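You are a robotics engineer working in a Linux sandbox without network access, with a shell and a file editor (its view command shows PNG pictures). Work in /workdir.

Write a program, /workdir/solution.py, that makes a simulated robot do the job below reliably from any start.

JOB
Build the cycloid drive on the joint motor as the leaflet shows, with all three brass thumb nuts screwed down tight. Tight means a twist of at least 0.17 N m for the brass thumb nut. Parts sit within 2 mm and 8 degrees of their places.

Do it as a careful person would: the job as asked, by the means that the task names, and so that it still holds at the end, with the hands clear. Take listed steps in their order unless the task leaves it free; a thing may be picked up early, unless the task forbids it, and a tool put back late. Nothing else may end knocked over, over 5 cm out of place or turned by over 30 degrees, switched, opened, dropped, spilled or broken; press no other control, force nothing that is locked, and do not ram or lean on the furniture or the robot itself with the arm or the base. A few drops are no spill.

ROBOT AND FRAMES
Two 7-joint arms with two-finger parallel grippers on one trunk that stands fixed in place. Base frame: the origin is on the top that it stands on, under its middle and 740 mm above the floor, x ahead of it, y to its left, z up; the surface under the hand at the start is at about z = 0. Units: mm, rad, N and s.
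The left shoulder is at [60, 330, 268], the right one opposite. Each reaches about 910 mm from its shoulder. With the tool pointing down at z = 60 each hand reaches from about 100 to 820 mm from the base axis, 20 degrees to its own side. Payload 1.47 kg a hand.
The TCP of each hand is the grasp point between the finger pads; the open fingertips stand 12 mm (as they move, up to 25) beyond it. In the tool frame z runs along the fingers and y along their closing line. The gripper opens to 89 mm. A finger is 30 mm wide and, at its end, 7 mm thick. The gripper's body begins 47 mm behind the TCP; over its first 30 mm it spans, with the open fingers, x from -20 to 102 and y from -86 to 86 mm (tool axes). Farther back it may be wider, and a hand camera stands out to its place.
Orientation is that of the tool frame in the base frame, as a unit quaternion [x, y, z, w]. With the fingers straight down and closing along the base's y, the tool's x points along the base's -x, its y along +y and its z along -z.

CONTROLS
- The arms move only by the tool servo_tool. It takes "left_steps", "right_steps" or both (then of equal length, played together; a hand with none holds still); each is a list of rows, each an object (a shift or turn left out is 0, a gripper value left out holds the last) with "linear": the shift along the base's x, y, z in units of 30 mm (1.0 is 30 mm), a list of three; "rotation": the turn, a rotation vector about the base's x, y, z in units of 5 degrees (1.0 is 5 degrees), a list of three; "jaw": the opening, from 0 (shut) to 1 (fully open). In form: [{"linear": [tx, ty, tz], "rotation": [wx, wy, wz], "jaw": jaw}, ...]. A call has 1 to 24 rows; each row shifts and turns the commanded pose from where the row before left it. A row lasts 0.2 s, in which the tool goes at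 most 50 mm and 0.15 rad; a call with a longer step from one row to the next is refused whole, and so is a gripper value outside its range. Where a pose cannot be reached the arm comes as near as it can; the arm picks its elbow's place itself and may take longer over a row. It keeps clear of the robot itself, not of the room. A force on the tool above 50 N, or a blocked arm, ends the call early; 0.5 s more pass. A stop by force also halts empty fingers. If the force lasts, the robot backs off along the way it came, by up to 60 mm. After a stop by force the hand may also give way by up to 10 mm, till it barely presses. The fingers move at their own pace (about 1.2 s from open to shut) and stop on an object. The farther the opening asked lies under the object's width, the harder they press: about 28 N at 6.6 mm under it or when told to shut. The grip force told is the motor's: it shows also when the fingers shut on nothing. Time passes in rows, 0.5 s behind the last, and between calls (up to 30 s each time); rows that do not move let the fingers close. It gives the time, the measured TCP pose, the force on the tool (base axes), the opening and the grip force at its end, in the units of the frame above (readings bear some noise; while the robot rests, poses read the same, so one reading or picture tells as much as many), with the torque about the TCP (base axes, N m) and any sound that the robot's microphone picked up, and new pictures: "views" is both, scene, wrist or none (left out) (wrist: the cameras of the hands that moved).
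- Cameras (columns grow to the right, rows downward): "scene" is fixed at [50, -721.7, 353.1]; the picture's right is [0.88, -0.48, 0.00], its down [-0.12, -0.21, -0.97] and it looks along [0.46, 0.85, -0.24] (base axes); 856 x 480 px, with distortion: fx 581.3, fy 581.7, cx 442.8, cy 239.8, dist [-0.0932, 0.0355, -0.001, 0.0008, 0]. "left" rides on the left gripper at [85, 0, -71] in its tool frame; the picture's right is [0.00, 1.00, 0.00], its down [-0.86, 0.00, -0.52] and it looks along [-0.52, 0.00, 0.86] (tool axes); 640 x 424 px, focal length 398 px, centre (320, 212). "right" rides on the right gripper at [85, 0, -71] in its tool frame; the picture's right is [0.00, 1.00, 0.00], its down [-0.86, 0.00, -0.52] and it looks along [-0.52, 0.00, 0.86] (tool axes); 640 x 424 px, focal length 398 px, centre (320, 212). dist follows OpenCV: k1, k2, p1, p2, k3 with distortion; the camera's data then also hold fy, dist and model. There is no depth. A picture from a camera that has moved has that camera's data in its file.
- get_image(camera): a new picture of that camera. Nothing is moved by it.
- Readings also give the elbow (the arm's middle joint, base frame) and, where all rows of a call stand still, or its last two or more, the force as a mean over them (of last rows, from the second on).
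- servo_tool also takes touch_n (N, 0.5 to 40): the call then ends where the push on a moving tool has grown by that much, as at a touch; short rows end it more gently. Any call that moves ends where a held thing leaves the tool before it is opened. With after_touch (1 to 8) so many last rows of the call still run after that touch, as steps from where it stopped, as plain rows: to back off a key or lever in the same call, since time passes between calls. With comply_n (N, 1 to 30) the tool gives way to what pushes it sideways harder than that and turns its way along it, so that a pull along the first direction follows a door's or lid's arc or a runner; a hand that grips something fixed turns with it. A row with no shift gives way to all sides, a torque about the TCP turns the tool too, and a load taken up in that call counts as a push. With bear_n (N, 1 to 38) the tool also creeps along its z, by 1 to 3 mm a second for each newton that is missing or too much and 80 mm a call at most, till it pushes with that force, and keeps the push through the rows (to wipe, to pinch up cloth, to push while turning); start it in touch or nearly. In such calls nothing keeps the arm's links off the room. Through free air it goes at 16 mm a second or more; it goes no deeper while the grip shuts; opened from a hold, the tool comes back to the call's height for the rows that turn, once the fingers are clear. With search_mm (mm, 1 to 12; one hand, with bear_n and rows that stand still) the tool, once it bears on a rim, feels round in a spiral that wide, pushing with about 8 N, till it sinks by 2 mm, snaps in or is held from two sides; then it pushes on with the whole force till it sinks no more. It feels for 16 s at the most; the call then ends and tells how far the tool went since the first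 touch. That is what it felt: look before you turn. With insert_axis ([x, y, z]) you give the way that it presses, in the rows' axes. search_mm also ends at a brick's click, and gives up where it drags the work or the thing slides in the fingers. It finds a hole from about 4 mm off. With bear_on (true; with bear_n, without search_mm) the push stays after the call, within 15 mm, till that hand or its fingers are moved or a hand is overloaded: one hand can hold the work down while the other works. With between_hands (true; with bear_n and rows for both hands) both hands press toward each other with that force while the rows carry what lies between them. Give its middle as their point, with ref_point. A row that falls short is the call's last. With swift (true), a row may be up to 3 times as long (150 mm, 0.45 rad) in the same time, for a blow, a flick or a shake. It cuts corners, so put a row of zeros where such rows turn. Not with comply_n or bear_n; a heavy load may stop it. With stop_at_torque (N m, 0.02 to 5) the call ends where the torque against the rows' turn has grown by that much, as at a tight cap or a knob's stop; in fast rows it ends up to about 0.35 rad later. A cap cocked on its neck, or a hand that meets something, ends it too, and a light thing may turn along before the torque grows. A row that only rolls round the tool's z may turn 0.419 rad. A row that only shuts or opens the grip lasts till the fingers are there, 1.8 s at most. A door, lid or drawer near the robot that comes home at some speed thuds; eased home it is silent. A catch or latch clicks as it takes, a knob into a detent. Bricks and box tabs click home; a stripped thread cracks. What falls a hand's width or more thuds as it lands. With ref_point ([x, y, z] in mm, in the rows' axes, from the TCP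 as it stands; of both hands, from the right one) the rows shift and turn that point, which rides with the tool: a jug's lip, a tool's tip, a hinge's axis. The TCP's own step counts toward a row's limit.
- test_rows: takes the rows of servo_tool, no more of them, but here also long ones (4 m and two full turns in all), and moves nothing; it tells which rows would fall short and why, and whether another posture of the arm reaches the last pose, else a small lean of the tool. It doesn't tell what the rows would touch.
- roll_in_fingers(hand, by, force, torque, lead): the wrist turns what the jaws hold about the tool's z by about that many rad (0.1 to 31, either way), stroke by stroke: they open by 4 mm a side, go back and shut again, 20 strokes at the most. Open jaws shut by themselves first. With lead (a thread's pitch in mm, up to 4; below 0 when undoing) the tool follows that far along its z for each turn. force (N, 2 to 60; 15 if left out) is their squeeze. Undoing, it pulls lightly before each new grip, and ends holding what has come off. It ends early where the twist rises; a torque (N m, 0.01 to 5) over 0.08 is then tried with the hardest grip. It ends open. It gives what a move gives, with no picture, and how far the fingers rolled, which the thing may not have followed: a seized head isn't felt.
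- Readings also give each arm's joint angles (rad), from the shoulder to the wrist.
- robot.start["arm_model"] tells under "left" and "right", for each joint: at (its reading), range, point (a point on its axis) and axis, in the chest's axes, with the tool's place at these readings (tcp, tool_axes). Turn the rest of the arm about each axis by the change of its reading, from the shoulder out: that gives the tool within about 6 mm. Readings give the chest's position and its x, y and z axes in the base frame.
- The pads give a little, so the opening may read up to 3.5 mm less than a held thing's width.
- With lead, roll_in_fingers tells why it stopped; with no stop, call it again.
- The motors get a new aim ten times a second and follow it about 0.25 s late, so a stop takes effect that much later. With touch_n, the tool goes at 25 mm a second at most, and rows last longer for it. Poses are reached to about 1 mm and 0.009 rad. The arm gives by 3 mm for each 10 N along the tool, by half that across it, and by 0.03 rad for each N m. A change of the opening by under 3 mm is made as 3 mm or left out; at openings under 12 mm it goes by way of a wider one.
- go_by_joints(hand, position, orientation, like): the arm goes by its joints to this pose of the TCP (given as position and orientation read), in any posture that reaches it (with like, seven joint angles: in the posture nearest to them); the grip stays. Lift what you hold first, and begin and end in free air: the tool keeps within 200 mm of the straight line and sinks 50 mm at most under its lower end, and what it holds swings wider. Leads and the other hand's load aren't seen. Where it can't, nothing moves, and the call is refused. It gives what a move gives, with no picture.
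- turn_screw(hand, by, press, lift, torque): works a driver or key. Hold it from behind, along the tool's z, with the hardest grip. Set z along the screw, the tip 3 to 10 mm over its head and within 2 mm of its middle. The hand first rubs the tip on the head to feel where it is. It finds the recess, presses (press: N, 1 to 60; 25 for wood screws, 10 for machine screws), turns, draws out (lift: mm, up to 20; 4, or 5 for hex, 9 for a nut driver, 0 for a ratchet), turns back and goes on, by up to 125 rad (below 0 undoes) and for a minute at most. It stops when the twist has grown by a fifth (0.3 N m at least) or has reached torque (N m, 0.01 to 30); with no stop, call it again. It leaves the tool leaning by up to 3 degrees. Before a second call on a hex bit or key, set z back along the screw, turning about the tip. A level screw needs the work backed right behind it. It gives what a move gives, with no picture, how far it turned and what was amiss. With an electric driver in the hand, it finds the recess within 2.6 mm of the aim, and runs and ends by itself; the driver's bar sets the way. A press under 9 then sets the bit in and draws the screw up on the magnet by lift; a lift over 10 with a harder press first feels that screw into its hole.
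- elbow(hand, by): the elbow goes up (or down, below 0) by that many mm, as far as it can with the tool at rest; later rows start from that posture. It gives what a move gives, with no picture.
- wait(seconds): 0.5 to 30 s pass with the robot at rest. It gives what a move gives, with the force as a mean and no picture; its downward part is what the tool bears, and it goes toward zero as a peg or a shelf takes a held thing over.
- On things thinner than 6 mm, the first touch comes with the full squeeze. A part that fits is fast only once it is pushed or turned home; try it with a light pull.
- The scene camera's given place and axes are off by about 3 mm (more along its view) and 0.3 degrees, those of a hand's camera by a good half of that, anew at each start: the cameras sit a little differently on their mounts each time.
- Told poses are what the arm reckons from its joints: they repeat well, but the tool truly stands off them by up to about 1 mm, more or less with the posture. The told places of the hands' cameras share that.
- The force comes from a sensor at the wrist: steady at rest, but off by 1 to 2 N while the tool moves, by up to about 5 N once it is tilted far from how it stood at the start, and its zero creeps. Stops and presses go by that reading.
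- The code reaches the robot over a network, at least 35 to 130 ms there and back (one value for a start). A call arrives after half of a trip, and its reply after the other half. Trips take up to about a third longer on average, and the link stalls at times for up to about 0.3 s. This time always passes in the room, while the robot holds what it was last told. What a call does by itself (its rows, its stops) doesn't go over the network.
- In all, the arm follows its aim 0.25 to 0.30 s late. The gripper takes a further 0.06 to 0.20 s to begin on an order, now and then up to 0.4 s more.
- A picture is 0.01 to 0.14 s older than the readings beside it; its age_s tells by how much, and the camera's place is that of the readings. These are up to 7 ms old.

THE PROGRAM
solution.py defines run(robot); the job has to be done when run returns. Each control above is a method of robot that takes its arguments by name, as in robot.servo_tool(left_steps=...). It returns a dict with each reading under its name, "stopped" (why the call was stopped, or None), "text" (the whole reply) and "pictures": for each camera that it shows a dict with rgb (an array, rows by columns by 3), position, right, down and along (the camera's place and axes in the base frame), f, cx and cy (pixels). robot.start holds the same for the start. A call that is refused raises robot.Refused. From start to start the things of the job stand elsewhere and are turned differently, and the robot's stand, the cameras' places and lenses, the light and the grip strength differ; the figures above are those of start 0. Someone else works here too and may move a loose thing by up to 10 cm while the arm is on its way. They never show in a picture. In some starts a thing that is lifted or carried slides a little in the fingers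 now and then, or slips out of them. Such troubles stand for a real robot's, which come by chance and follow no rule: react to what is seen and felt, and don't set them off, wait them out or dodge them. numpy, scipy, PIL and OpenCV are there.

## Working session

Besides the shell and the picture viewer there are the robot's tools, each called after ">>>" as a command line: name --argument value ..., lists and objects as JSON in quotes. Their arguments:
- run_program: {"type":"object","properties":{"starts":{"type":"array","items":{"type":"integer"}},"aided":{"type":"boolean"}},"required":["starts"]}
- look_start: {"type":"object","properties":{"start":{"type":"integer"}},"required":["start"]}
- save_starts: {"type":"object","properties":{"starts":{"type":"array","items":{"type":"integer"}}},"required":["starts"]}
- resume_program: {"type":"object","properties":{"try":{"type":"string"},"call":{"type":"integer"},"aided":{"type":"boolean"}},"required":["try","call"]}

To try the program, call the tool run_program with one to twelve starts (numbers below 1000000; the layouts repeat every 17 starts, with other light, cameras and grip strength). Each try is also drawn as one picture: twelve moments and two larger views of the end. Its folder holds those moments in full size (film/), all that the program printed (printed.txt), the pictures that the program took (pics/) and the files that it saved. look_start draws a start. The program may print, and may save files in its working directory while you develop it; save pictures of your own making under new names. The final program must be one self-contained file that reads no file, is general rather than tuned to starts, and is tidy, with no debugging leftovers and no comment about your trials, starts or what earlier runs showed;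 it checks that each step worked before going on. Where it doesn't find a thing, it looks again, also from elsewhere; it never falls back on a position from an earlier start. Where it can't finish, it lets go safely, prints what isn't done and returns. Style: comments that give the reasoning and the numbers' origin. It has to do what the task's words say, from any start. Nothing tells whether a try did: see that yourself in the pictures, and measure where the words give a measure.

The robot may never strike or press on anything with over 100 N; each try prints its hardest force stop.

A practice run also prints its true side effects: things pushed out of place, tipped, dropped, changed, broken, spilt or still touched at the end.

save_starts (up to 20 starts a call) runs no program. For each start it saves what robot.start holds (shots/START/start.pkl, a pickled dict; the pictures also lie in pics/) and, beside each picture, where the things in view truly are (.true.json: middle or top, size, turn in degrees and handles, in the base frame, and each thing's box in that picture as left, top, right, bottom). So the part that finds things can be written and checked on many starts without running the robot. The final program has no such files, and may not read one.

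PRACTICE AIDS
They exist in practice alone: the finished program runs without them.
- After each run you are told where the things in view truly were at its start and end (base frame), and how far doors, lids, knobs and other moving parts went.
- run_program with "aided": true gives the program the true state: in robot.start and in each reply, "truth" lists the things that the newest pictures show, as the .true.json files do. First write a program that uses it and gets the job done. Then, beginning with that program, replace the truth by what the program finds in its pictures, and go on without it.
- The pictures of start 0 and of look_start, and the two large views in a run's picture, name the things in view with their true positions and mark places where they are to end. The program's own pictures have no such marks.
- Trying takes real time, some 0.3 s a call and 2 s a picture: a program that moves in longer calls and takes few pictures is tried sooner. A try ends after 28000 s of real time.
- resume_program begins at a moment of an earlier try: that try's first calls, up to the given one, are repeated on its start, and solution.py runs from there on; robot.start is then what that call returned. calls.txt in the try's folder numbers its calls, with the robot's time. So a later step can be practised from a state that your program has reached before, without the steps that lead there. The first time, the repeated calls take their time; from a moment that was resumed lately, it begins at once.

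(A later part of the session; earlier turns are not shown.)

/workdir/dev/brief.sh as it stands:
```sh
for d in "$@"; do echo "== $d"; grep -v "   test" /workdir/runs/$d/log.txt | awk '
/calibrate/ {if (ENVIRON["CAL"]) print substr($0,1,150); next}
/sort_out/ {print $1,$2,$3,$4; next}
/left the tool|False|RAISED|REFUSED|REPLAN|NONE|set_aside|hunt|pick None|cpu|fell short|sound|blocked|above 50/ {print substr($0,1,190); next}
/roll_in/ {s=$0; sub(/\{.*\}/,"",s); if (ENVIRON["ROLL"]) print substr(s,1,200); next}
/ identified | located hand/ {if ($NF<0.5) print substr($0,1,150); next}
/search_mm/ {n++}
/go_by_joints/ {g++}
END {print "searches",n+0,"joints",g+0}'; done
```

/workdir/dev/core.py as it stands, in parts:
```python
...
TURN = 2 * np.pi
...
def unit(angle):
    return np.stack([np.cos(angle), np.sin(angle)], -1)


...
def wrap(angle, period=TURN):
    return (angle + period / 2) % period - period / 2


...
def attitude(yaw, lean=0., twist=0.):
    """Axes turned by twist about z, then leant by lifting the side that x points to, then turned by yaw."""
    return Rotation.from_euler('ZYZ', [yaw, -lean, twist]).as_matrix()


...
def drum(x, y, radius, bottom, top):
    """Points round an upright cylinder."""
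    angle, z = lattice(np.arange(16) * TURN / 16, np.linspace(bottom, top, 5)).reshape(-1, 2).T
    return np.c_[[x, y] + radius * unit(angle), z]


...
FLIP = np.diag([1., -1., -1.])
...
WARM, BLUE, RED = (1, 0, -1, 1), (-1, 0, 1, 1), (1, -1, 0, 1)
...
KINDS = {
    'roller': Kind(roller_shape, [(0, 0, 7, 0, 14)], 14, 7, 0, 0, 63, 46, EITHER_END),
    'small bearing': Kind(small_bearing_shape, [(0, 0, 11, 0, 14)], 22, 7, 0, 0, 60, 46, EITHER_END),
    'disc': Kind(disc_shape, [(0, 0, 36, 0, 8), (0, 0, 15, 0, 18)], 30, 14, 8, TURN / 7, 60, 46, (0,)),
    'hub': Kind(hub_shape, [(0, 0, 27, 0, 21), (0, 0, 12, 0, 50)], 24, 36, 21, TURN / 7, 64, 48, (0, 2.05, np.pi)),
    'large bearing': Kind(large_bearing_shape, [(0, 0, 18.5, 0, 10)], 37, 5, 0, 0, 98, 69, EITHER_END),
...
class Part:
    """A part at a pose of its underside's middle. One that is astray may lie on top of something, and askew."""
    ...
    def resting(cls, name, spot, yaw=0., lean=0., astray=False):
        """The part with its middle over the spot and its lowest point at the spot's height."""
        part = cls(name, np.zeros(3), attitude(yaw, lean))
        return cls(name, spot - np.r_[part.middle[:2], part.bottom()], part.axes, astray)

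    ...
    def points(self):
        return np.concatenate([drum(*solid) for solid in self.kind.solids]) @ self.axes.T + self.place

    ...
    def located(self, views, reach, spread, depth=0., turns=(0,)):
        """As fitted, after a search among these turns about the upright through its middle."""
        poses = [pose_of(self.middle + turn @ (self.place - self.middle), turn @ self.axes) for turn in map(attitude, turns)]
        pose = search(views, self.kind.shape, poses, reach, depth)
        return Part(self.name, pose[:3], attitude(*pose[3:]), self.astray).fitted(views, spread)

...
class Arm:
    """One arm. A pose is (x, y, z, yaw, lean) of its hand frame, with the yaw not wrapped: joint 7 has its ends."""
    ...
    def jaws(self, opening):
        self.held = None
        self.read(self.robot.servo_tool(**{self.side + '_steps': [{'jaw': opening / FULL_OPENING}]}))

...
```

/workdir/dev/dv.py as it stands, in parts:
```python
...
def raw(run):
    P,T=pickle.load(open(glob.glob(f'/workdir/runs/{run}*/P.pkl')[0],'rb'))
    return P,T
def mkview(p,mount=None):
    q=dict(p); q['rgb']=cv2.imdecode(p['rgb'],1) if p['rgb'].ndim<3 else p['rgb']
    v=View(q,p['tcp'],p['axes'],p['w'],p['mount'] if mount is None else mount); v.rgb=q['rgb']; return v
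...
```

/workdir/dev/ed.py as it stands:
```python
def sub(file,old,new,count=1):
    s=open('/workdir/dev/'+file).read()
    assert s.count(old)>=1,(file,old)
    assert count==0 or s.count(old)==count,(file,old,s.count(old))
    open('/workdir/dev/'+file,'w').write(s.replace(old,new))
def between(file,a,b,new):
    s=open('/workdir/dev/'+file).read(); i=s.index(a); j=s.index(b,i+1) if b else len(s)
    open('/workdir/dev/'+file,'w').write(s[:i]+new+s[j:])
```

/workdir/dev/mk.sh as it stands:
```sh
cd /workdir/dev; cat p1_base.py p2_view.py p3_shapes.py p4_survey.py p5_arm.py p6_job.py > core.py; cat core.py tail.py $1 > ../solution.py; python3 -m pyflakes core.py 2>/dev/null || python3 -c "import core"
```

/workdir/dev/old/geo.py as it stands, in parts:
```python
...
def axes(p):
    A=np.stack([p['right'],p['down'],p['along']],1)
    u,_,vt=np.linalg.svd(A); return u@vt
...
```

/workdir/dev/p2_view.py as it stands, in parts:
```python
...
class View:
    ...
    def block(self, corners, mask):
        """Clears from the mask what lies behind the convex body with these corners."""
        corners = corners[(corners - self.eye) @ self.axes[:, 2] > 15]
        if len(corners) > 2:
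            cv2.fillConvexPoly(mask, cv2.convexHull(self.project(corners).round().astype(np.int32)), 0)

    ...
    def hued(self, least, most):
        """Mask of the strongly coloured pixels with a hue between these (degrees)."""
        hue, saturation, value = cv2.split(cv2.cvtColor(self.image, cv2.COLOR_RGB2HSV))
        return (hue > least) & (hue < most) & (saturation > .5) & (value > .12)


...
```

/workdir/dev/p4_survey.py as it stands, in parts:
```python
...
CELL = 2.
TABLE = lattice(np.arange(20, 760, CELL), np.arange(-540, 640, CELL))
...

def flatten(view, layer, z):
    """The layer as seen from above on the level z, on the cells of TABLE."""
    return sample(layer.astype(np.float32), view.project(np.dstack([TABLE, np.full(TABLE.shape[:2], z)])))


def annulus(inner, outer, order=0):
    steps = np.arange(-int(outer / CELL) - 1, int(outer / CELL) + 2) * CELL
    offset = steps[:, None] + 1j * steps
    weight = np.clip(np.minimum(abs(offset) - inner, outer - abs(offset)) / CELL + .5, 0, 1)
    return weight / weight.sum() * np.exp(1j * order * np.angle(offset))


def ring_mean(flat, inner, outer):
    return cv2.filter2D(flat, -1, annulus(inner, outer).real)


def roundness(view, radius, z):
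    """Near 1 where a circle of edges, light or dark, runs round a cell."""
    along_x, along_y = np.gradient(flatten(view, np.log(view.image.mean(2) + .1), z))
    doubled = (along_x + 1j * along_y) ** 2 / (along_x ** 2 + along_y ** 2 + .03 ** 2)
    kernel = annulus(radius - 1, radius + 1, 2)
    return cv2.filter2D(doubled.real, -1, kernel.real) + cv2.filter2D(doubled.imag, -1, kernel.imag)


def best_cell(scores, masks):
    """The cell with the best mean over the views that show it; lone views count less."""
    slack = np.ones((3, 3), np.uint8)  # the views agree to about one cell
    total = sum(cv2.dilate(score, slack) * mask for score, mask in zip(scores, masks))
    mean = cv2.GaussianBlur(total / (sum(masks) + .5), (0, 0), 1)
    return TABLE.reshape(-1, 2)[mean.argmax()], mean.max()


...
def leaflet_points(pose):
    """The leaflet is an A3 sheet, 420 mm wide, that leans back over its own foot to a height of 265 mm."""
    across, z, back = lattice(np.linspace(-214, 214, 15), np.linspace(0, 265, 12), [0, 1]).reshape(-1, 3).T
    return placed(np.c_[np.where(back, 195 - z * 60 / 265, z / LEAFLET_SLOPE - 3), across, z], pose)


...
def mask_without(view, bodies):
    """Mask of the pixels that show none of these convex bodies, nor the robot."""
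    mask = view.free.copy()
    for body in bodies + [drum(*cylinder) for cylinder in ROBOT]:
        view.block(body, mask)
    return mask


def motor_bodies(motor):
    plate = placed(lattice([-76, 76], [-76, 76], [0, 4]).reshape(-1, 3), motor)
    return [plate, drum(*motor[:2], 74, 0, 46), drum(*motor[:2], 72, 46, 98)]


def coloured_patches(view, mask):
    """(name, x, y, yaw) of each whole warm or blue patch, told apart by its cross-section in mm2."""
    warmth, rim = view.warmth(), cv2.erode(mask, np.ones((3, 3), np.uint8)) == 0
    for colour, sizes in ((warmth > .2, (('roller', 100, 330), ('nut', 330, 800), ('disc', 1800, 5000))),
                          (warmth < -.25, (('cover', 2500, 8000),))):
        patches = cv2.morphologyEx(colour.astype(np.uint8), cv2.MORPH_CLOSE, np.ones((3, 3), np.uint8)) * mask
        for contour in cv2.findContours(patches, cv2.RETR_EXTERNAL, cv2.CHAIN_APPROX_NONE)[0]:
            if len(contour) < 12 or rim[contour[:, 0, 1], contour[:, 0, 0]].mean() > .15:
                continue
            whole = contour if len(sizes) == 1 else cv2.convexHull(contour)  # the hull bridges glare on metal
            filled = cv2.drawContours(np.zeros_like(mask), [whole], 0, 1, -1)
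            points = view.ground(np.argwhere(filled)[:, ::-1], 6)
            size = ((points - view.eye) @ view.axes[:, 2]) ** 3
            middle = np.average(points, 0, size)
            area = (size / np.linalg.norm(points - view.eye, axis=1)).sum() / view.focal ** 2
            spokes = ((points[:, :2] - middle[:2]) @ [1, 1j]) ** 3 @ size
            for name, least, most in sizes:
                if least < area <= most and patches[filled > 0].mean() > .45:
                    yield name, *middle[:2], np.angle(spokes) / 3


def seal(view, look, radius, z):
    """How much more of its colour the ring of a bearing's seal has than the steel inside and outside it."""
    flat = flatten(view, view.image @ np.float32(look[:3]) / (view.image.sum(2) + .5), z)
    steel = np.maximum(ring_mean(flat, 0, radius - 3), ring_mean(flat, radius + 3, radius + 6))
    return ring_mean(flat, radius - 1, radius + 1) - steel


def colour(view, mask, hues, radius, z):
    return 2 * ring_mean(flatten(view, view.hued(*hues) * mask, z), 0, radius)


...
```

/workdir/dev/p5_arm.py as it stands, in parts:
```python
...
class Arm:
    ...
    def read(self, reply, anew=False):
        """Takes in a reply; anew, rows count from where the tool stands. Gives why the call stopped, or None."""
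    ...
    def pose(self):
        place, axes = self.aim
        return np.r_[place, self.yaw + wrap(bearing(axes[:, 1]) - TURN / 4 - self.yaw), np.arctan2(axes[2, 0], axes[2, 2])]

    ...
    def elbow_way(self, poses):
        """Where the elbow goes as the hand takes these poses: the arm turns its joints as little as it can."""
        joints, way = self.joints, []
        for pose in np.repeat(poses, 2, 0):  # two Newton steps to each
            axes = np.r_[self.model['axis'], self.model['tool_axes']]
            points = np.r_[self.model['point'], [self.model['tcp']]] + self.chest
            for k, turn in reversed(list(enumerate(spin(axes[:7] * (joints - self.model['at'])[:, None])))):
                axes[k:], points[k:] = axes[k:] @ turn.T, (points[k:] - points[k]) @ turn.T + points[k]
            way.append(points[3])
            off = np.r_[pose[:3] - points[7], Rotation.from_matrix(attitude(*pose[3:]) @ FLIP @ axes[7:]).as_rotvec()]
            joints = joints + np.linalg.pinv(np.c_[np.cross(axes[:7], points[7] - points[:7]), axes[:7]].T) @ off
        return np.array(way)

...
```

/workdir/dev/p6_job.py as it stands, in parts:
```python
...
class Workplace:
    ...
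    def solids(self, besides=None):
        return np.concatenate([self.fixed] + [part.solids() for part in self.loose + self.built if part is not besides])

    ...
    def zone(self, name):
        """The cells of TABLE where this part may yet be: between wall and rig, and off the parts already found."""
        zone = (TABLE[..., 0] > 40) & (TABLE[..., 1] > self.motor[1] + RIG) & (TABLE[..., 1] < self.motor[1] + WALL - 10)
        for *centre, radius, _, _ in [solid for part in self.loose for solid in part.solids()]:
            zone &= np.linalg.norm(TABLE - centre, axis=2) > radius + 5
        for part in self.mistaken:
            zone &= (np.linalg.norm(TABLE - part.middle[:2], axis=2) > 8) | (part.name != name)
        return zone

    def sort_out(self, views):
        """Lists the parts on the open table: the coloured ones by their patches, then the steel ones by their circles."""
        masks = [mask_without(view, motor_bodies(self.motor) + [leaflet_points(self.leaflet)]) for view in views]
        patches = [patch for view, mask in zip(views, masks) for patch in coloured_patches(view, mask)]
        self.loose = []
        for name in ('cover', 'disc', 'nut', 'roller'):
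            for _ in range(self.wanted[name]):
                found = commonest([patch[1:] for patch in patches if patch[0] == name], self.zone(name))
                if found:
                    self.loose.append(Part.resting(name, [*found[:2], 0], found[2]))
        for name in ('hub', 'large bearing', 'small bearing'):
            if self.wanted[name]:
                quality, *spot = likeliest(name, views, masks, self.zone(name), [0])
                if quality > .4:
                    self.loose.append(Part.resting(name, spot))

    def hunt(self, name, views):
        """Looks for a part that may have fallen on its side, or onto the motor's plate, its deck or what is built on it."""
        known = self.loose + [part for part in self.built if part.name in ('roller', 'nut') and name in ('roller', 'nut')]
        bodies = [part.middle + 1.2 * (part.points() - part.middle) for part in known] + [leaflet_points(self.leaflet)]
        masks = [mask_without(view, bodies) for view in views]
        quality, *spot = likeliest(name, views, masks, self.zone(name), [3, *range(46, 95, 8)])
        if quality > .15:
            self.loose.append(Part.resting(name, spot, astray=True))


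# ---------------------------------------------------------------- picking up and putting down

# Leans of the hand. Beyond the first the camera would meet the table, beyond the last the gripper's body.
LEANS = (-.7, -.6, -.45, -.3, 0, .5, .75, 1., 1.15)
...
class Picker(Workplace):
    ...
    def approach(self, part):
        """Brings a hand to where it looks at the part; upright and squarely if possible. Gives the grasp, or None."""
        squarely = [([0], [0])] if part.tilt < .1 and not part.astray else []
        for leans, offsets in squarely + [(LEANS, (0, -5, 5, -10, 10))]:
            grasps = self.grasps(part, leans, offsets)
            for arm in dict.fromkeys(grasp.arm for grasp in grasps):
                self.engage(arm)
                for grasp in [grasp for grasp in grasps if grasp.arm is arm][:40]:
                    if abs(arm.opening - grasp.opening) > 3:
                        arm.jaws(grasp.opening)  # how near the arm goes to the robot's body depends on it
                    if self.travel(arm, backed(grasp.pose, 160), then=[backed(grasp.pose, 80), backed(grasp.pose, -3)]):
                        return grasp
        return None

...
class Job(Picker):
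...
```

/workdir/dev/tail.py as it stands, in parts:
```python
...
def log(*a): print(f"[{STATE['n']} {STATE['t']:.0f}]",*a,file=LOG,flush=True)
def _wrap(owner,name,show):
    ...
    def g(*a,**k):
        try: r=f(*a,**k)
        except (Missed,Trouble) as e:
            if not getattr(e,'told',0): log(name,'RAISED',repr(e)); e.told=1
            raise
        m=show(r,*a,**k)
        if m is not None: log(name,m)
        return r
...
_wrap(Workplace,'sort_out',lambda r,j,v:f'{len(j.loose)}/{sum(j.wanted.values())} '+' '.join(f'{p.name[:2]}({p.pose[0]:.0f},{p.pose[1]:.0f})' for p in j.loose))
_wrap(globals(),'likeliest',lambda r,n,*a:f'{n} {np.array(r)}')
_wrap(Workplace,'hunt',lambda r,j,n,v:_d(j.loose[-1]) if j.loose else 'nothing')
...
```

```bash
cd /workdir/dev; cat > e.py <<'E'
from ed import *
sub('p5_arm.py',"""            off = np.r_[pose[:3] - points[7], Rotation.from_matrix(attitude(*pose[3:]) @ FLIP @ axes[7:]).as_rotvec()]
            joints = joints + np.linalg.pinv(np.c_[np.cross(axes[:7], points[7] - points[:7]), axes[:7]].T) @ off
""","""            off = np.r_[(pose[:3] - points[7]) / 300, Rotation.from_matrix(attitude(*pose[3:]) @ FLIP @ axes[7:]).as_rotvec()]
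            slopes = np.c_[np.cross(axes[:7], points[7] - points[:7]) / 300, axes[:7]]
            joints = joints + slopes @ np.linalg.solve(slopes.T @ slopes + .003 * np.eye(6), off)
""")
sub('p5_arm.py',"# two Newton steps to each","# two Newton steps to each, damped near singular postures; 300 mm count as 1 rad")
sub('p2_view.py',"(value > .12)","(value > .25)")
between('p4_survey.py',"def coloured_patches","def seal","")
between('p4_survey.py',"def colour(view",None,'''def colour(view, mask, hues, radii, z):
    """How much more of these hues a ring has than the table round it."""
    flat = flatten(view, view.hued(*hues) * mask, z)
    return ring_mean(flat, *radii) - ring_mean(flat, radii[1] + 7, radii[1] + 11)


# How much each cell looks like a part that rests at the height z; about 1 where it is in plain view. In the scaled
# pictures bronze has a hue of 32 to 37 degrees, brass 39 to 46, the disc 13 to 27 and the cover 211 to 216.
LIKENESS = {
    'cover': lambda view, mask, z: 1.4 * colour(view, mask, (200, 225), (20, 29), z + 8),
    'disc': lambda view, mask, z: 1.2 * colour(view, mask, (8, 28), (14, 33), z + 6),
    'nut': lambda view, mask, z: 1.2 * colour(view, mask, (37, 55), (5, 12), z + 10),
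    'hub': lambda view, mask, z: roundness(view, 27, z + 21) + roundness(view, 12, z + 50),
    'large bearing': lambda view, mask, z:
        roundness(view, 18.5, z + 7) + roundness(view, 12, z + 10) + 5 * seal(view, BLUE, 15.2, z + 10),
    'small bearing': lambda view, mask, z:
        roundness(view, 11, z + 9) + roundness(view, 6.5, z + 14) + 5 * seal(view, RED, 8.8, z + 14),
    'roller': lambda view, mask, z: 1.4 * colour(view, mask, (27, 42), (0, 7), z + 7),
}


def likeliest(name, views, masks, zone, z):
    """(quality, x, y, z) of the place in the zone that looks most like the part. Only at its true height do views agree."""
    _, _, radius, _, top = KINDS[name].solids[0]
    shown = [ring_mean(flatten(view, mask, z + top), 0, radius) ** 4 * zone for view, mask in zip(views, masks)]
    place, quality = best_cell([LIKENESS[name](view, mask, z) for view, mask in zip(views, masks)], shown)
    return quality, *place, z


def mask_out(part, views, masks):
    """The views disagree by about 2 mm, so that much more is masked."""
    for (view, mask), (x, y, radius, bottom, top) in product(zip(views, masks), part.solids()):
        view.block(drum(x, y, radius + 2, bottom, top), mask)
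''')
between('p6_job.py',"    def sort_out","\n\n# ---------------------------------------------------------------- picking",'''    def sort_out(self, views):
        """Lists the parts on the open table, the plainest first. Each is masked out, so that one next to it shows alone."""
        masks = [mask_without(view, motor_bodies(self.motor) + [leaflet_points(self.leaflet)]) for view in views]
        self.loose = []
        for name in LIKENESS:
            for _ in range(self.wanted[name]):
                quality, *spot = likeliest(name, views, masks, self.zone(name), 0)
                if quality < .45:
                    break
                part = Part.resting(name, spot)
                if name == 'cover':  # its arms are in the way of other things
                    part, _ = part.located(views, 3, (3, 3, 0, 0, .1), turns=np.arange(0, TURN / 3, .1))
                self.loose.append(part)
                mask_out(part, views, masks)

    def hunt(self, name, views):
        """Looks for a part that may have fallen on its side, or onto the motor's plate, its deck or what is built on it."""
        masks, zone = [mask_without(view, [leaflet_points(self.leaflet)]) for view in views], self.zone(name)
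        for part in self.loose + [part for part in self.built if {part.name, name} <= {'roller', 'nut'}]:
            mask_out(part, views, masks)
        deck = zone & (np.linalg.norm(TABLE - self.motor[:2], axis=2) < 75)
        quality, *spot = max(likeliest(name, views, masks, deck if z > 3 else zone, z) for z in (3, *range(46, 95, 8)))
        if quality > .15:
            self.loose.append(Part.resting(name, spot, astray=True))
''')
sub('p6_job.py',"> radius + 5","> radius + 3")
sub('tail.py',"""_wrap(globals(),'likeliest',lambda r,n,*a:f'{n} {np.array(r)}')""","""_wrap(globals(),'likeliest',lambda r,n,*a:f'{n} {np.array(r)}' if r[0]<.7 and (r[0]>.12 or r[3]<4) else None)""")
E
python3 e.py; sh mk.sh; cat > t_survey.py <<'E'
from dv import *
import re
NAMES={'roller':'roller','nut':'nut','cover':'cover','disc':'disc','hub':'hub','large':'large bearing','small':'small bearing'}
def kind(t): return next((v for k,v in NAMES.items() if k in t['name']),None)
def centre(t): return np.array(t['centre'][:2])-(15.5*unit(np.radians(t['yaw']+90)) if 'cover' in t['name'] else 0)
def surveys(run):
    P,T=raw(run); L=open(glob.glob(f'/workdir/runs/{run}*/log.txt')[0]).read()
    cal=[[np.array(g.split(),float) for g in m] for m in re.findall(r'motor \[(.*?)\] (\S+) mount \[(.*?)\] cam \S+ leaflet \[(.*?)\]',L)]
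    mounts={'left':cal[0][2],'right':cal[1][2]}; motor=np.r_[cal[1][0],0,cal[1][1]]; prev=[]
    for m in re.finditer(r'\[(\d+) \d+\] sort_out (\d+)/(\d+)',L):
        n=int(m[1]); ns=[k for k in sorted(P) if k<=n and P[k]['tcp'][2]>320][-8:]
        ns=prev+ns; prev=ns if int(m[2])<int(m[3]) and not prev else []
        V=[mkview(P[k],mounts[P[k]['side']]) for k in ns]; tr={}
        for k in ns:
            for t in P[k]['truth'] or []: tr[t['name'],tuple(np.round(t['centre']))]=t
        yield n,V,[t for t in tr.values() if kind(t)],motor,cal[0][3],int(m[3]),P
class J(Workplace):
    def __init__(s): s.loose,s.built,s.mistaken=[],[],[]
if __name__=='__main__':
  Q=[]; _l=likeliest
  def likeliest(*a): r=_l(*a); Q.append((a[0],r)); return r
  for run in sys.argv[1:]:
    for k,(n,V,T,motor,leaf,total,P) in enumerate(surveys(run)):
        if k>4: break
        j=J(); j.motor,j.leaflet=motor,leaf; T=[t for t in T if t['centre'][2]<40]
        j.wanted={name:sum(kind(t)==name for t in T) for name in KINDS}; j.wanted['roller']+=1; j.wanted['nut']+=1; t0=time.time(); Q.clear()
        j.sort_out(V); out=[]
        for name,r in Q:
            d=min([np.hypot(*(centre(t)-r[1:3])) for t in T if kind(t)==name],default=999)
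            out.append(f'{name[:2]}{r[0]:.2f}'+(f'/{d:.0f}' if d<8 else f'!({r[1]:.0f},{r[2]:.0f})'))
        lost=[(t['name'],centre(t)) for t in T if not any(p.name==kind(t) and np.hypot(*(centre(t)-p.middle[:2]))<8 for p in j.loose)]
        print(run,n,len(V),f'{time.time()-t0:.0f}s',' '.join(out),'LOST' if lost else '',*lost)
E
python3 t_survey.py 025_start6 025_start7 025_start5 025_start9 023_start8 023_start9 023_start10 023_start14 022_start0
```

```text
025_start6 67 8 16s  
025_start6 114 8 15s  
025_start6 141 16 27s  
025_start6 254 8 11s  
025_start6 281 16 22s  
025_start7 68 8 15s  
025_start7 98 16 26s  
025_start7 162 8 15s  
025_start7 475 8 7s  
025_start5 67 8 13s  
025_start5 202 8 9s  
025_start9 67 8 11s  
023_start8 66 8 14s  
023_start9 66 8 11s  
023_start9 344 8 7s  LOST ('three-armed cover', array([ 405.56, -330.35]))
023_start10 65 8 11s  
023_start10 263 8 10s  
023_start14 66 8 11s  
023_start14 95 16 21s  
022_start0 65 8 13s  
022_start0 105 8 13s  
022_start0 632 8 1s  
022_start0 658 16 2s  
022_start0 721 8 1s  
```

```bash
cd /workdir/dev; python3 - <<'E'
from ed import *
sub('t_survey.py',"return r\n","return r\n  import dv; dv.likeliest=likeliest\n")
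between('p4_survey.py',"def flatten","def annulus",'''def flatten(view, layer, z):
    """The layer as seen from above on the level z, on the cells of TABLE."""
    lens = np.c_[np.eye(3, 2) * view.focal, np.r_[view.centre, 1]]
    mapping = lens @ view.axes.T @ np.c_[[0, CELL, 0], [CELL, 0, 0], np.r_[TABLE[0, 0], z] - view.eye]
    return cv2.warpPerspective(layer.astype(np.float32), mapping, TABLE.shape[1::-1], flags=cv2.WARP_INVERSE_MAP | cv2.INTER_LINEAR)


''')
E
sh mk.sh; (python3 t_survey.py 025_start6 025_start7 025_start5 025_start9 > o1.txt &  python3 t_survey.py  023_start8 023_start9 023_start10 023_start14 022_start0 > o2.txt; wait); cat o1.txt o2.txt
```

```text
025_start6 67 8 11s co0.65/1 di0.87/0 nu1.00/2 nu0.98/2 nu0.91/0 nu0.16!(336,616) hu0.96/1 la1.59/1 sm0.87/0 ro1.13/1 ro1.09/1 ro1.08/2 ro1.06/1 ro1.04/1 ro1.01/2 ro0.98/1 ro0.94/2 ro0.02!(190,618) 
025_start6 114 8 9s co0.53/3 di0.78/2 nu0.98/2 nu0.98/0 nu0.96/2 nu0.13!(204,616) hu0.86/1 la1.67/1 sm0.98/0 ro1.11/1 ro1.08/2 ro1.06/1 ro1.06/1 ro1.06/2 ro1.05/2 ro1.00/2 ro1.00/1 ro0.03!(482,20) 
025_start6 141 16 17s co0.71/1 di0.91/0 nu1.05/2 nu1.04/2 nu1.04/0 nu0.13!(368,616) hu1.10/1 la1.65/1 sm1.04/0 ro1.16/1 ro1.15/2 ro1.15/1 ro1.14/1 ro1.14/1 ro1.13/2 ro1.12/2 ro1.08/2 ro0.04!(484,18) 
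025_start6 254 8 8s co0.66/1 di0.88/0 nu1.03/2 nu0.98/2 nu0.91/0 nu0.15!(316,616) hu0.95/1 la1.58/1 sm0.79/2 ro1.12/1 ro1.11/2 ro1.07/1 ro1.07/2 ro1.02/1 ro0.97/4 ro0.10!(484,16) 
025_start6 281 16 13s co0.66/1 di0.91/0 nu1.07/2 nu1.06/2 nu1.03/0 nu0.13!(364,616) hu1.02/1 la1.71/1 sm1.00/0 ro1.19/2 ro1.16/1 ro1.16/1 ro1.15/2 ro1.11/1 ro1.10/2 ro0.10!(482,16) 
025_start7 68 8 9s co0.68/1 di0.90/1 nu1.02/1 nu0.98/1 nu0.97/1 nu0.01!(312,404) hu0.77/0 la1.60/0 sm1.40/1 ro1.10/1 ro1.05/2 ro1.03/1 ro1.02/1 ro1.02/1 ro0.99/1 ro0.96/1 ro0.79/1 ro0.00!(20,-540) 
025_start7 98 16 16s co0.73/1 di0.97/1 nu1.07/1 nu1.05/1 nu1.01/1 nu0.01!(318,418) hu0.93/0 la1.66/0 sm1.49/1 ro1.16/1 ro1.13/1 ro1.13/1 ro1.12/2 ro1.10/1 ro1.07/1 ro1.06/1 ro0.93/2 ro0.00!(20,-540) 
025_start7 162 8 7s co0.67/3 di0.83/1 nu0.98/1 nu0.95/1 nu0.84/3 nu0.03!(476,302) hu0.81/2 la1.60/2 sm1.19/1 ro1.06/1 ro1.06/1 ro1.02/1 ro0.99/1 ro0.98/2 ro0.85/2 ro0.81/1 ro0.04!(468,304) 
025_start7 475 8 5s co0.65/2 di0.91/1 nu1.02/1 nu0.99/1 nu0.96/1 nu0.00!(522,30) hu0.77/0 la1.62/2 ro0.00!(20,-540) 
025_start5 67 8 9s co0.57/2 di0.92/1 nu0.98/2 nu0.92/2 nu0.90/2 nu0.11!(664,566) hu0.88/1 la1.85/0 sm1.31/1 ro1.13/2 ro1.09/3 ro1.09/1 ro1.07/1 ro1.05/3 ro1.04/1 ro0.97/1 ro0.97/1 ro0.00!(20,-540) 
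025_start5 202 8 9s co0.64/3 di0.85/1 nu0.98/2 nu0.97/2 nu0.92/1 nu0.08!(364,568) hu0.78/1 la1.72/0 sm1.44/1 ro1.12/0 ro1.08/1 ro1.07/1 ro1.02/1 ro0.92/1 ro0.00!(20,-540) 
025_start9 67 8 9s co0.51/2 di0.92/2 nu1.00/1 nu0.98/2 nu0.95/2 nu0.01!(310,302) hu1.00/1 la1.12/1 sm1.35/0 ro1.08/2 ro1.04/1 ro0.98/2 ro0.96/0 ro0.90/2 ro0.89/2 ro0.88/0 ro0.85/3 ro0.00!(398,192) 
023_start8 66 8 9s co0.58/2 di0.83/0 nu1.03/1 nu0.98/2 nu0.86/4 nu0.11!(530,568) hu1.01/1 la1.37/1 sm1.47/1 ro1.10/1 ro1.09/1 ro1.08/1 ro1.06/2 ro1.04/1 ro1.02/1 ro1.02/4 ro0.95/4 ro0.00!(20,-540) 
023_start9 66 8 12s co0.52/1 di0.92/2 nu1.01/1 nu0.98/0 nu0.96/1 nu0.01!(506,518) hu1.04/1 la1.17/1 sm1.37/0 ro1.11/2 ro1.07/1 ro0.97/0 ro0.96/1 ro0.92/2 ro0.91/2 ro0.88/1 ro0.87/0 ro0.00!(606,420) 
023_start9 344 8 5s co0.44!(394,-288) di0.87/2 nu0.95/1 nu0.93/0 nu0.93/1 nu0.01!(310,300) hu0.96/1 la1.34/1 sm1.34/0 ro1.12/2 ro1.07/2 ro0.02!(204,180) LOST ('three-armed cover', array([ 405.56, -330.35]))
023_start10 65 8 8s co0.77/2 di0.83/3 nu0.99/2 nu0.91/1 nu0.74/1 nu0.03!(188,318) hu0.90/1 la1.38/1 sm0.95/0 ro1.10/1 ro1.08/0 ro1.03/1 ro1.03/0 ro0.99/2 ro0.97/1 ro0.95/2 ro0.89/1 ro0.00!(20,-540) 
023_start10 263 8 7s co0.75/2 di0.72/4 nu1.02/2 nu0.95/1 nu0.81/3 nu0.02!(328,464) hu0.74/1 la1.31/1 sm1.20/0 ro1.07/1 ro1.05/1 ro0.99/1 ro0.00!(20,-540) 
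023_start14 66 8 8s co0.62/2 di0.78/4 nu1.03/1 nu1.01/2 nu0.98/2 nu0.06!(444,518) hu1.04/0 la1.27/1 sm1.08/1 ro1.04/1 ro1.01/3 ro0.97/2 ro0.96/2 ro0.91/4 ro0.91/3 ro0.89/5 ro0.69/1 ro0.04!(238,262) 
023_start14 95 16 14s co0.71/2 di0.85/4 nu1.08/2 nu1.07/2 nu1.05/1 nu0.04!(250,258) hu1.14/0 la1.47/1 sm1.19/1 ro1.10/3 ro1.07/1 ro1.07/2 ro1.07/2 ro1.06/4 ro1.06/3 ro1.05/3 ro0.83/1 ro0.01!(636,82) 
022_start0 65 8 10s co0.69/1 di0.89/2 nu0.94/2 nu0.93/2 nu0.87/3 nu0.01!(402,364) hu1.03/1 la1.71/0 sm1.32/1 ro1.06/1 ro1.05/0 ro1.04/1 ro1.03/1 ro1.01/1 ro1.00/0 ro1.00/1 ro0.90/2 ro0.03!(406,366) 
022_start0 105 8 8s co0.65/3 di0.93/2 nu1.00/2 nu0.97/1 nu0.95/2 nu0.00!(20,-540) hu0.94/1 la1.64/0 sm1.32/1 ro1.08/1 ro1.04/1 ro1.03/1 ro1.03/0 ro1.01/1 ro1.00/1 ro1.00/2 ro0.99/1 ro0.00!(20,-540) 
022_start0 632 8 0s nu0.06!(252,-16) ro0.03!(254,-12) 
022_start0 658 16 1s nu0.03!(252,-16) ro0.02!(254,-12) 
022_start0 721 8 1s nu0.00!(242,-6) ro0.02!(242,-6) 
```

```bash
cd /workdir/dev; python3 - <<'E'
from ed import *
between('p4_survey.py',"def colour(view","# How much each",'''def colour(view, mask, hues, inner, outer, beyond, z):
    """How much more of these hues the ring between two radii has than the table beyond a third."""
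    flat = flatten(view, view.hued(*hues) * mask, z)
    return ring_mean(flat, inner, outer) - ring_mean(flat, beyond, beyond + 4)


''')
sub('p4_survey.py',"1.4 * colour(view, mask, (200, 225), (20, 29), z + 8)","1.2 * colour(view, mask, (200, 225), 19, 28, 60, z + 8)")
sub('p4_survey.py',"(8, 28), (14, 33), z + 6)","(8, 28), 14, 33, 40, z + 6)")
sub('p4_survey.py',"(37, 55), (5, 12), z + 10)","(37, 55), 5, 12, 19, z + 10)")
sub('p4_survey.py',"1.4 * colour(view, mask, (27, 42), (0, 7), z + 7)","1.3 * colour(view, mask, (27, 42), 0, 7, 14, z + 7)")
E
sh mk.sh; cat > t2.py <<'E'
from t_survey import *
for run in '025_start6 025_start7 025_start5 025_start9 023_start8 023_start9 023_start10 023_start14 022_start0'.split():
    for k,(n,V,T,motor,leaf,total,P) in enumerate(surveys(run)):
        if k>1: break
        j=J(); j.motor,j.leaflet=motor,leaf; j.wanted=dict.fromkeys(KINDS,0)|{'cover':1}
        masks = [mask_without(view, motor_bodies(motor) + [leaflet_points(leaf)]) for view in V]
        r=likeliest('cover',V,masks,j.zone('cover'),0); j.sort_out(V); t=[t for t in T if kind(t)=='cover'][0]
        z=j.zone('cover'); r2=likeliest('cover',V,masks,z,0)
        print(run,n,np.array(r),np.array(r2),centre(t)-j.loose[0].middle[:2],wrap(np.radians(t['yaw']+90)-j.loose[0].heading,TURN/3))
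v=V[4]; h=cv2.cvtColor(v.image,cv2.COLOR_RGB2HSV); m=(h[...,0]>200)&(h[...,0]<225)&(h[...,1]>.4); print(np.percentile(h[m],[2,10,50,90],axis=0))
E
python3 t2.py
```

```text
025_start6 67 [   0.76  422.   -196.      0.  ] [   0.33  428.   -146.      0.  ] [0.03 0.89] -0.0035258991252795635
025_start6 114 [   0.63  418.   -200.      0.  ] [   0.35  436.   -164.      0.  ] [0.72 0.78] -0.002531906049085375
025_start7 68 [  0.81 232.   -36.     0.  ] [  0.35 284.   -24.     0.  ] [ 0.06 -0.07] -0.008269788152929891
025_start7 98 [  0.87 232.   -36.     0.  ] [  0.35 286.   -26.     0.  ] [-0.14  0.03] -0.008739470454521392
025_start5 67 [   0.67  440.   -266.      0.  ] [   0.35  452.   -230.      0.  ] [0.56 0.16] -0.0021184187657126152
025_start5 202 [   0.78  444.   -264.      0.  ] [   0.31  474.   -244.      0.  ] [0.38 0.42] -0.004966654114269886
025_start9 67 [   0.66  406.   -334.      0.  ] [   0.32  394.   -276.      0.  ] [-0.98 -0.25] 0.006251987583872021
023_start8 66 [   0.68  388.   -304.      0.  ] [   0.35  426.   -338.      0.  ] [0.05 0.08] 0.011003866509087468
023_start9 66 [   0.67  404.   -334.      0.  ] [   0.33  394.   -276.      0.  ] [-0.48 -0.3 ] 0.006831255989811824
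023_start9 344 [   0.55  404.   -332.      0.  ] [   0.38  394.   -276.      0.  ] [-0.49  0.05] 0.00951333869865656
023_start10 65 [   0.92  350.   -164.      0.  ] [   0.31  398.   -142.      0.  ] [-0.37  0.72] 0.0052047439080784574
023_start10 263 [   0.87  350.   -164.      0.  ] [   0.32  342.   -116.      0.  ] [-0.82  0.29] 0.008043774442017204
023_start14 66 [  0.74 428.   -72.     0.  ] [   0.35  450.   -116.      0.  ] [-0.71 -0.25] 0.0066400405280957475
023_start14 95 [  0.85 430.   -72.     0.  ] [   0.35  450.   -118.      0.  ] [-0.97 -0.33] 0.006114198231997436
022_start0 65 [   0.83  456.   -170.      0.  ] [   0.3  450.  -120.     0. ] [-0.02  0.13] 0.007416183092966433
022_start0 105 [   0.77  456.   -168.      0.  ] [   0.32  448.   -118.      0.  ] [-0.23 -0.06] 0.0019429626162994484
[[213.26   0.43   0.  ]
 [215.67   0.51   0.48]
 [219.67   0.75   0.64]
 [223.57   0.89   0.71]]
```

```bash
cd /workdir/dev; python3 - <<'E'
from ed import *
sub('p4_survey.py',"1.2 * colour(view, mask, (200, 225)","1.3 * colour(view, mask, (200, 240)")
sub('p4_survey.py',"the cover 211 to 216","the cover 211 to 225")
sub('p6_job.py',"""                arm.jaws(grasp.opening)
            self.failed.append((pose[:3], attitude(*pose[3:])))
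""","""                arm.jaws(grasp.opening)
        self.failed.append((grasp.pose[:3], attitude(*grasp.pose[3:])))
""")
E
sh mk.sh; python3 t2.py | cut -c1-100 | head -9
cat > exp_stress.py <<'E'
# practice only: lets parts go on the way, to exercise the recovery
DROPS={'roller':3,'small bearing':1,'disc':1,'hub':1,'large bearing':1,'cover':1,'nut':2}; ROLLERS=3; NUTS=2
RNG=np.random.default_rng(int(time.time()*1000)%2**32)
_carry=Job.carry; _play=Arm.play; ARMED={'on':False,'last':False}
def carry(self,arm,seat):
    ARMED['on']=DROPS[seat.name]>0 and not ARMED['last']; ARMED['last']=ARMED['on']
    try: return _carry(self,arm,seat)
    finally: ARMED['on']=False
def play(self,frames,opening=None,**o):
    if not(ARMED['on'] and self.held): return _play(self,frames,opening,**o)
    ARMED['on']=False; DROPS[self.held.name]-=1; k=int(len(frames)*RNG.uniform(0,1)**.6); name=self.held.name; self.held=None
    if k>1: _play(self,frames[:k-1])
    _play(self,frames[max(k-1,0):k+1],opening=self.span+8); log('DROPPED',name,self.place); self.aim=self.place,self.axes
    raise Missed
Job.carry=carry; Arm.play=play
_build=Job.build; COUNT={'roller':0,'nut':0}
def build(self,name,at,yaw=0.):
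    if name in COUNT:
        COUNT[name]+=1
        if COUNT[name]>{'roller':ROLLERS,'nut':NUTS}[name]: return
    return _build(self,name,at,yaw)
Job.build=build
def screw_down(self,arm):
    arm.held=None; arm.read(self.robot.roll_in_fingers(hand=arm.side,by=6,force=15,torque=.25,lead=1),anew=True); return True
Job.screw_down=screw_down
_sits=Job.sits
def sits(self,arm,seat):
    if seat.name=='nut': seat=Part('nut',np.r_[seat.place[:2],81.5],seat.axes)
    return _sits(self,arm,seat)
Job.sits=sits
E
sh mk.sh exp_stress.py; sed -i 's/left the tool|False/left the tool|DROPPED|False/' brief.sh
```

```text
025_start6 67 [   0.86  422.   -196.      0.  ] [   0.36  428.   -146.      0.  ] [0.03 0.89] -0.003
025_start6 114 [   0.75  418.   -198.      0.  ] [   0.41  436.   -164.      0.  ] [0.72 0.78] -0.00
025_start7 68 [  0.91 232.   -36.     0.  ] [  0.39 284.   -24.     0.  ] [ 0.06 -0.07] -0.008269788
025_start7 98 [  0.98 232.   -36.     0.  ] [  0.38 284.   -24.     0.  ] [-0.14  0.03] -0.008739470
025_start5 67 [   0.77  440.   -266.      0.  ] [   0.4  452.  -230.     0. ] [0.56 0.16] -0.0021184
025_start5 202 [   0.88  444.   -264.      0.  ] [   0.35  406.   -234.      0.  ] [0.38 0.42] -0.00
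025_start9 67 [   0.81  406.   -332.      0.  ] [   0.4  448.  -306.     0. ] [-0.98 -0.26] 0.006377
023_start8 66 [   0.84  388.   -306.      0.  ] [   0.38  400.   -256.      0.  ] [0.05 0.08] 0.0110
023_start9 66 [   0.81  406.   -332.      0.  ] [   0.4  448.  -306.     0. ] [-0.48 -0.31] 0.006787
```

>>> run_program --starts '[1,11]' --aided true

```text
start 1: the program ran to its end; ended at 1202 s after 834 calls; force stops 0; side effects: pressed on wally- with the arm or base; picture: runs/027_start1/film.png
truly, at the start (base frame, mm): bronze roller middle [448.0, 132.0, 7.0], turned -132.0 degrees; bronze roller middle [381.0, 278.0, 7.0], turned -77.0 degrees; bronze roller middle [196.0, 221.0, 7.0], turned -14.0 degrees; bronze roller middle [323.0, 224.0, 7.0], turned -44.0 degrees; bronze roller middle [523.0, 53.0, 7.0], turned -118.0 degrees; bronze roller middle [491.0, -8.0, 7.0], turned -136.0 degrees; bronze roller middle [277.0, 272.0, 7.0], turned 82.0 degrees; bronze roller middle [470.0, 45.0, 7.0], turned 144.0 degrees; small bearing middle [141.0, 55.0, 7.0], turned -31.0 degrees; large bearing middle [136.0, -182.0, 5.0], turned 144.0 degrees; lobed disc middle [347.0, -124.0, 9.0], turned -70.0 degrees; output hub middle [331.0, -236.0, 25.0], turned 86.0 degrees; three-armed cover middle [474.0, -185.0, 9.0], turned -94.0 degrees; brass thumb nut middle [277.0, 149.0, 7.0], turned -88.0 degrees; brass thumb nut middle [315.0, 416.0, 7.0], turned 179.0 degrees; brass thumb nut middle [208.0, 93.0, 7.0], turned -30.0 degrees
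truly, at the end (base frame, mm): bronze roller middle [363.0, 58.0, 53.0], turned -165.0 degrees; bronze roller middle [381.0, 278.0, 7.0], turned -77.0 degrees; bronze roller middle [196.0, 221.0, 7.0], turned -14.0 degrees; bronze roller middle [323.0, 224.0, 7.0], turned -44.0 degrees; bronze roller middle [523.0, 53.0, 7.0], turned -118.0 degrees; bronze roller middle [335.0, 70.0, 53.0], turned 155.0 degrees; bronze roller middle [277.0, 272.0, 7.0], turned 82.0 degrees; bronze roller middle [375.0, 30.0, 53.0], turned 52.0 degrees; small bearing middle [290.0, 11.0, 53.0], turned -79.0 degrees; large bearing middle [136.0, -182.0, 5.0], turned 144.0 degrees; lobed disc middle [347.0, -124.0, 9.0], turned -70.0 degrees; output hub middle [331.0, -236.0, 25.0], turned 86.0 degrees; three-armed cover middle [474.0, -185.0, 9.0], turned -94.0 degrees; brass thumb nut middle [277.0, 149.0, 7.0], turned -88.0 degrees; brass thumb nut middle [315.0, 416.0, 7.0], turned 179.0 degrees; brass thumb nut middle [208.0, 93.0, 7.0], turned -30.0 degrees
Not finished: the small bearing could not be put in its place. Still to be put on: {'roller': 5, 'small bearing': 1, 'disc': 1, 'hub': 1, 'large bearing': 1, 'cover': 1, 'nut': 3}

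start 11: the program ran to its end; ended at 1890 s after 1313 calls; force stops 0; side effects: none; picture: runs/027_start11/film.png
truly, at the start (base frame, mm): bronze roller middle [364.0, 208.0, 7.0], turned -11.0 degrees; bronze roller middle [210.0, 3.0, 7.0], turned -70.0 degrees; bronze roller middle [453.0, 74.0, 7.0], turned 84.0 degrees; bronze roller middle [164.0, 288.0, 7.0], turned 116.0 degrees; bronze roller middle [388.0, -136.0, 7.0], turned -157.0 degrees; bronze roller middle [433.0, 153.0, 7.0], turned 140.0 degrees; bronze roller middle [272.0, 277.0, 7.0], turned -14.0 degrees; bronze roller middle [405.0, 203.0, 7.0], turned 24.0 degrees; large bearing middle [167.0, -57.0, 5.0], turned 150.0 degrees; lobed disc middle [295.0, -185.0, 9.0], turned 78.0 degrees; output hub middle [157.0, -246.0, 25.0], turned 108.0 degrees; three-armed cover middle [545.0, -267.0, 9.0], turned 19.0 degrees; brass thumb nut middle [351.0, 130.0, 7.0], turned -42.0 degrees; brass thumb nut middle [404.0, 303.0, 7.0], turned -98.0 degrees; brass thumb nut middle [427.0, 256.0, 7.0], turned -38.0 degrees; cycloid drive leaflet middle [630.0, 74.0, 133.0], turned -92.0 degrees
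truly, at the end (base frame, mm): bronze roller middle [364.0, 208.0, 7.0], turned -11.0 degrees; bronze roller middle [363.0, 8.0, 53.0], turned 41.0 degrees; bronze roller middle [164.0, 288.0, 7.0], turned 116.0 degrees; bronze roller middle [375.0, -20.0, 53.0], turned -164.0 degrees; bronze roller middle [335.0, 20.0, 53.0], turned 140.0 degrees; bronze roller middle [272.0, 277.0, 7.0], turned -14.0 degrees; bronze roller middle [405.0, 203.0, 7.0], turned 24.0 degrees; small bearing middle [335.0, -23.0, 53.0], turned 156.0 degrees; large bearing middle [167.0, -57.0, 5.0], turned 150.0 degrees; lobed disc middle [291.0, -224.0, 9.0], turned 0.0 degrees; output hub middle [157.0, -246.0, 25.0], turned 108.0 degrees; three-armed cover middle [545.0, -267.0, 9.0], turned 19.0 degrees; brass thumb nut middle [351.0, 130.0, 7.0], turned -42.0 degrees; brass thumb nut middle [404.0, 303.0, 7.0], turned -98.0 degrees; brass thumb nut middle [427.0, 256.0, 7.0], turned -38.0 degrees; cycloid drive leaflet middle [630.0, 74.0, 133.0], turned -92.0 degrees
Not finished: the disc could not be put in its place. Still to be put on: {'roller': 5, 'disc': 1, 'hub': 1, 'large bearing': 1, 'cover': 1, 'nut': 3}
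```

```bash
cd /workdir/dev; cat ../runs/027_start1/printed.txt | tail -5; sh brief.sh 027_start1 | head -70; sh brief.sh 027_start11 | head -60; tail -1 ../runs/027_start1/log.txt
```

```text
Not finished: the small bearing could not be put in its place. Still to be put on: {'roller': 5, 'small bearing': 1, 'disc': 1, 'hub': 1, 'large bearing': 1, 'cover': 1, 'nut': 3}
== 027_start1
[67 88] sort_out 16/16
[85 119] DROPPED roller [442.5  43.2  97. ]
[85 119] travel RAISED Missed()
[114 154] sort_out 16/16
[159 215] DROPPED roller [418.8 103.3  70.2]
[159 215] travel RAISED Missed()
[189 250] sort_out 15/15
[199 270] examine REPLAN
[200 271] pick None
[221 302] set_aside roller [472.46 104.67   7.  ] tilt 0.00 yaw 2.14 hand [424.73 179.    58.93  -1.     1.15]
[271 368] DROPPED roller [450.4   9.  109.5]
[271 368] travel RAISED Missed()
[300 402] sort_out 14/14
[310 422] examine REPLAN
[311 424] pick None
[322 436] pick None
[334 457] examine REPLAN
[335 458] pick None
[345 474] examine REPLAN
[346 475] pick None
[354 485] examine REPLAN
[355 486] pick None
[376 522] set_aside roller [472.46 104.67   7.  ] tilt 0.00 yaw -1.50 hand [477.18  38.15  96.71  -1.5   -0.6 ]
[388 540] examine REPLAN
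[389 541] pick None
[409 574] set_aside roller [465.27 158.66   7.  ] tilt 0.00 yaw 1.24 hand [493.88 242.4   59.86  -1.9    1.15]
[461 652] DROPPED small bearing [334.4  28.  111.1]
[461 652] travel RAISED Missed()
[491 689] sort_out 12/13
[518 724] sort_out 12/13
[536 764] hunt roller [198. 220.   7.] tilt 0.00 yaw 0.00
[548 787] identified small bearing [519.94  53.83  10.98] tilt 1.57 yaw -1.53 share 0.46
[549 788] examine REPLAN
[550 790] pick None
[557 804] identified small bearing [524.37  53.43  11.  ] tilt 1.57 yaw -0.53 share 0.43
[560 807] identified small bearing [525.86  52.5   10.97] tilt 1.57 yaw -0.30 share 0.33
[561 808] examine REPLAN
[562 809] pick None
[572 824] examine REPLAN
[573 825] pick None
[583 840] identified small bearing [523.96  53.09  10.9 ] tilt 1.57 yaw 2.72 share 0.45
[584 841] examine REPLAN
[585 842] pick None
[594 860] identified small bearing [525.86  56.08  10.99] tilt 1.57 yaw 1.50 share 0.43
[597 863] identified small bearing [525.58  56.21  10.99] tilt 1.57 yaw 1.52 share 0.41
[598 864] examine REPLAN
[599 865] pick None
[607 873] identified small bearing [524.5   54.43  11.  ] tilt 1.57 yaw 1.71 share 0.34
[608 874] examine RAISED Missed()
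[637 910] sort_out 12/13
[664 948] sort_out 12/13
[682 984] hunt roller [198. 220.   7.] tilt 0.00 yaw 0.00
[690 1000] identified small bearing [383.82 277.51  10.99] tilt 1.57 yaw -1.26 share 0.48
[693 1002] identified small bearing [384.1  276.44  11.  ] tilt 1.57 yaw 1.76 share 0.45
[694 1004] examine REPLAN
[695 1005] pick None
[702 1012] identified small bearing [384.58 276.74  10.99] tilt 1.57 yaw 2.98 share 0.42
[703 1013] examine REPLAN
[704 1014] pick None
[711 1022] identified small bearing [387.89 276.97  11.02] tilt 1.57 yaw 1.50 share 0.48
[712 1023] examine REPLAN
[713 1024] pick None
[723 1038] examine REPLAN
[724 1039] pick None
[731 1053]    servo_tool left {} [350.8, 294.2, 100.1] [-1.1, 0.2, 1.5] 32.0 stopped in row 3 (left hand): the arm was blocked (upper arm on something outside); the co []
[733 1054] identified small bearing [385.74 278.24  10.98] tilt 1.57 yaw 1.79 share 0.35
[734 1056]    servo_tool left {} [350.3, 292.8, 101.7] [-0.1, -0.3, 0.7] 32.0 stopped in row 1 (left hand): the arm was blocked (upper arm on something outside); the co []
[734 1056] examine REPLAN
[735 1057] pick None
== 027_start11
[67 91] sort_out 16/16
[85 121] DROPPED roller [357.8 -13.3 122.3]
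[85 121] travel RAISED Missed()
[113 155] sort_out 15/16
[140 194] sort_out 15/16
[156 227] hunt roller* [314.  -4.  53.] tilt 0.00 yaw 0.00
[165 243] examine REPLAN
[166 244] pick None
[166 244] approach roller* [312.78  -3.49  50.69] tilt 0.01 yaw -0.00 NONE
[195 285] approach roller* [312.78  -3.49  50.69] tilt 0.01 yaw -0.00 NONE
[217 318] DROPPED roller [428.8  51.8  56.9]
[217 318] travel RAISED Missed()
[246 352] sort_out 14/15
[273 391] sort_out 14/15
[289 426] hunt roller* [314.  -2.  53.] tilt 0.00 yaw 0.00
[301 445] pick None
[313 466] pick None
[334 502] set_aside roller [205.15  44.81   7.  ] tilt 0.00 yaw 0.21 hand [200.62  53.71 108.35  -1.1   -0.  ]
[346 520] examine REPLAN
[347 521] pick None
[366 552] set_aside roller [472.46 104.67   7.  ] tilt 0.00 yaw 1.64 hand [466.26 192.1   59.66  -1.5    1.15]
[411 611] DROPPED roller [378.4  39.3  96. ]
[411 611] travel RAISED Missed()
[441 646] sort_out 13/14
[468 683] sort_out 14/14
[468 683] approach roller [392.  58.   7.] tilt 0.00 yaw 0.00 NONE
[518 768] DROPPED small bearing [224.1 -12.3  70.4]
[518 768] travel RAISED Missed()
[547 807] sort_out 13/13
[597 878] DROPPED disc [326.2 -91.5 131.8]
[597 878] travel RAISED Missed()
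[625 912] sort_out 11/12
[653 951] sort_out 12/12
[661 971] identified disc [ 289.15 -226.47   14.11] tilt 0.00 yaw 0.45 share 0.48
[662 972] examine RAISED Missed()
[691 1008] sort_out 12/12
[699 1024] identified disc [ 288.77 -225.81   14.08] tilt 0.00 yaw 0.45 share 0.49
[700 1025] examine RAISED Missed()
[729 1060] sort_out 11/12
[756 1097] sort_out 12/12
[765 1118] identified disc [ 289.28 -226.52   14.12] tilt 0.00 yaw 0.45 share 0.48
[766 1120] examine RAISED Missed()
[795 1156] sort_out 12/12
[803 1174] identified disc [ 288.22 -224.88   14.09] tilt 0.00 yaw 0.45 share 0.49
[804 1175] examine RAISED Missed()
[833 1208] sort_out 11/12
[860 1244] sort_out 12/12
[868 1267] identified disc [ 289.31 -226.07   14.15] tilt 0.00 yaw 0.46 share 0.45
[869 1269] examine RAISED Missed()
[898 1304] sort_out 12/12
[908 1323] examine RAISED Missed()
[937 1355] sort_out 11/12
[964 1390] sort_out 12/12
[972 1414] identified disc [ 289.02 -226.5    14.11] tilt 0.00 yaw 0.45 share 0.47
[973 1415] examine RAISED Missed()
[1002 1450] sort_out 12/12
[1010 1467] identified disc [ 288.65 -224.56   14.11] tilt 0.00 yaw 0.45 share 0.48
[1011 1469] examine RAISED Missed()
[1040 1502] sort_out 11/12
[834 1202] cpu 171 elbow y (589.0, 731, [350.8, 294.2, 100.1])
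```

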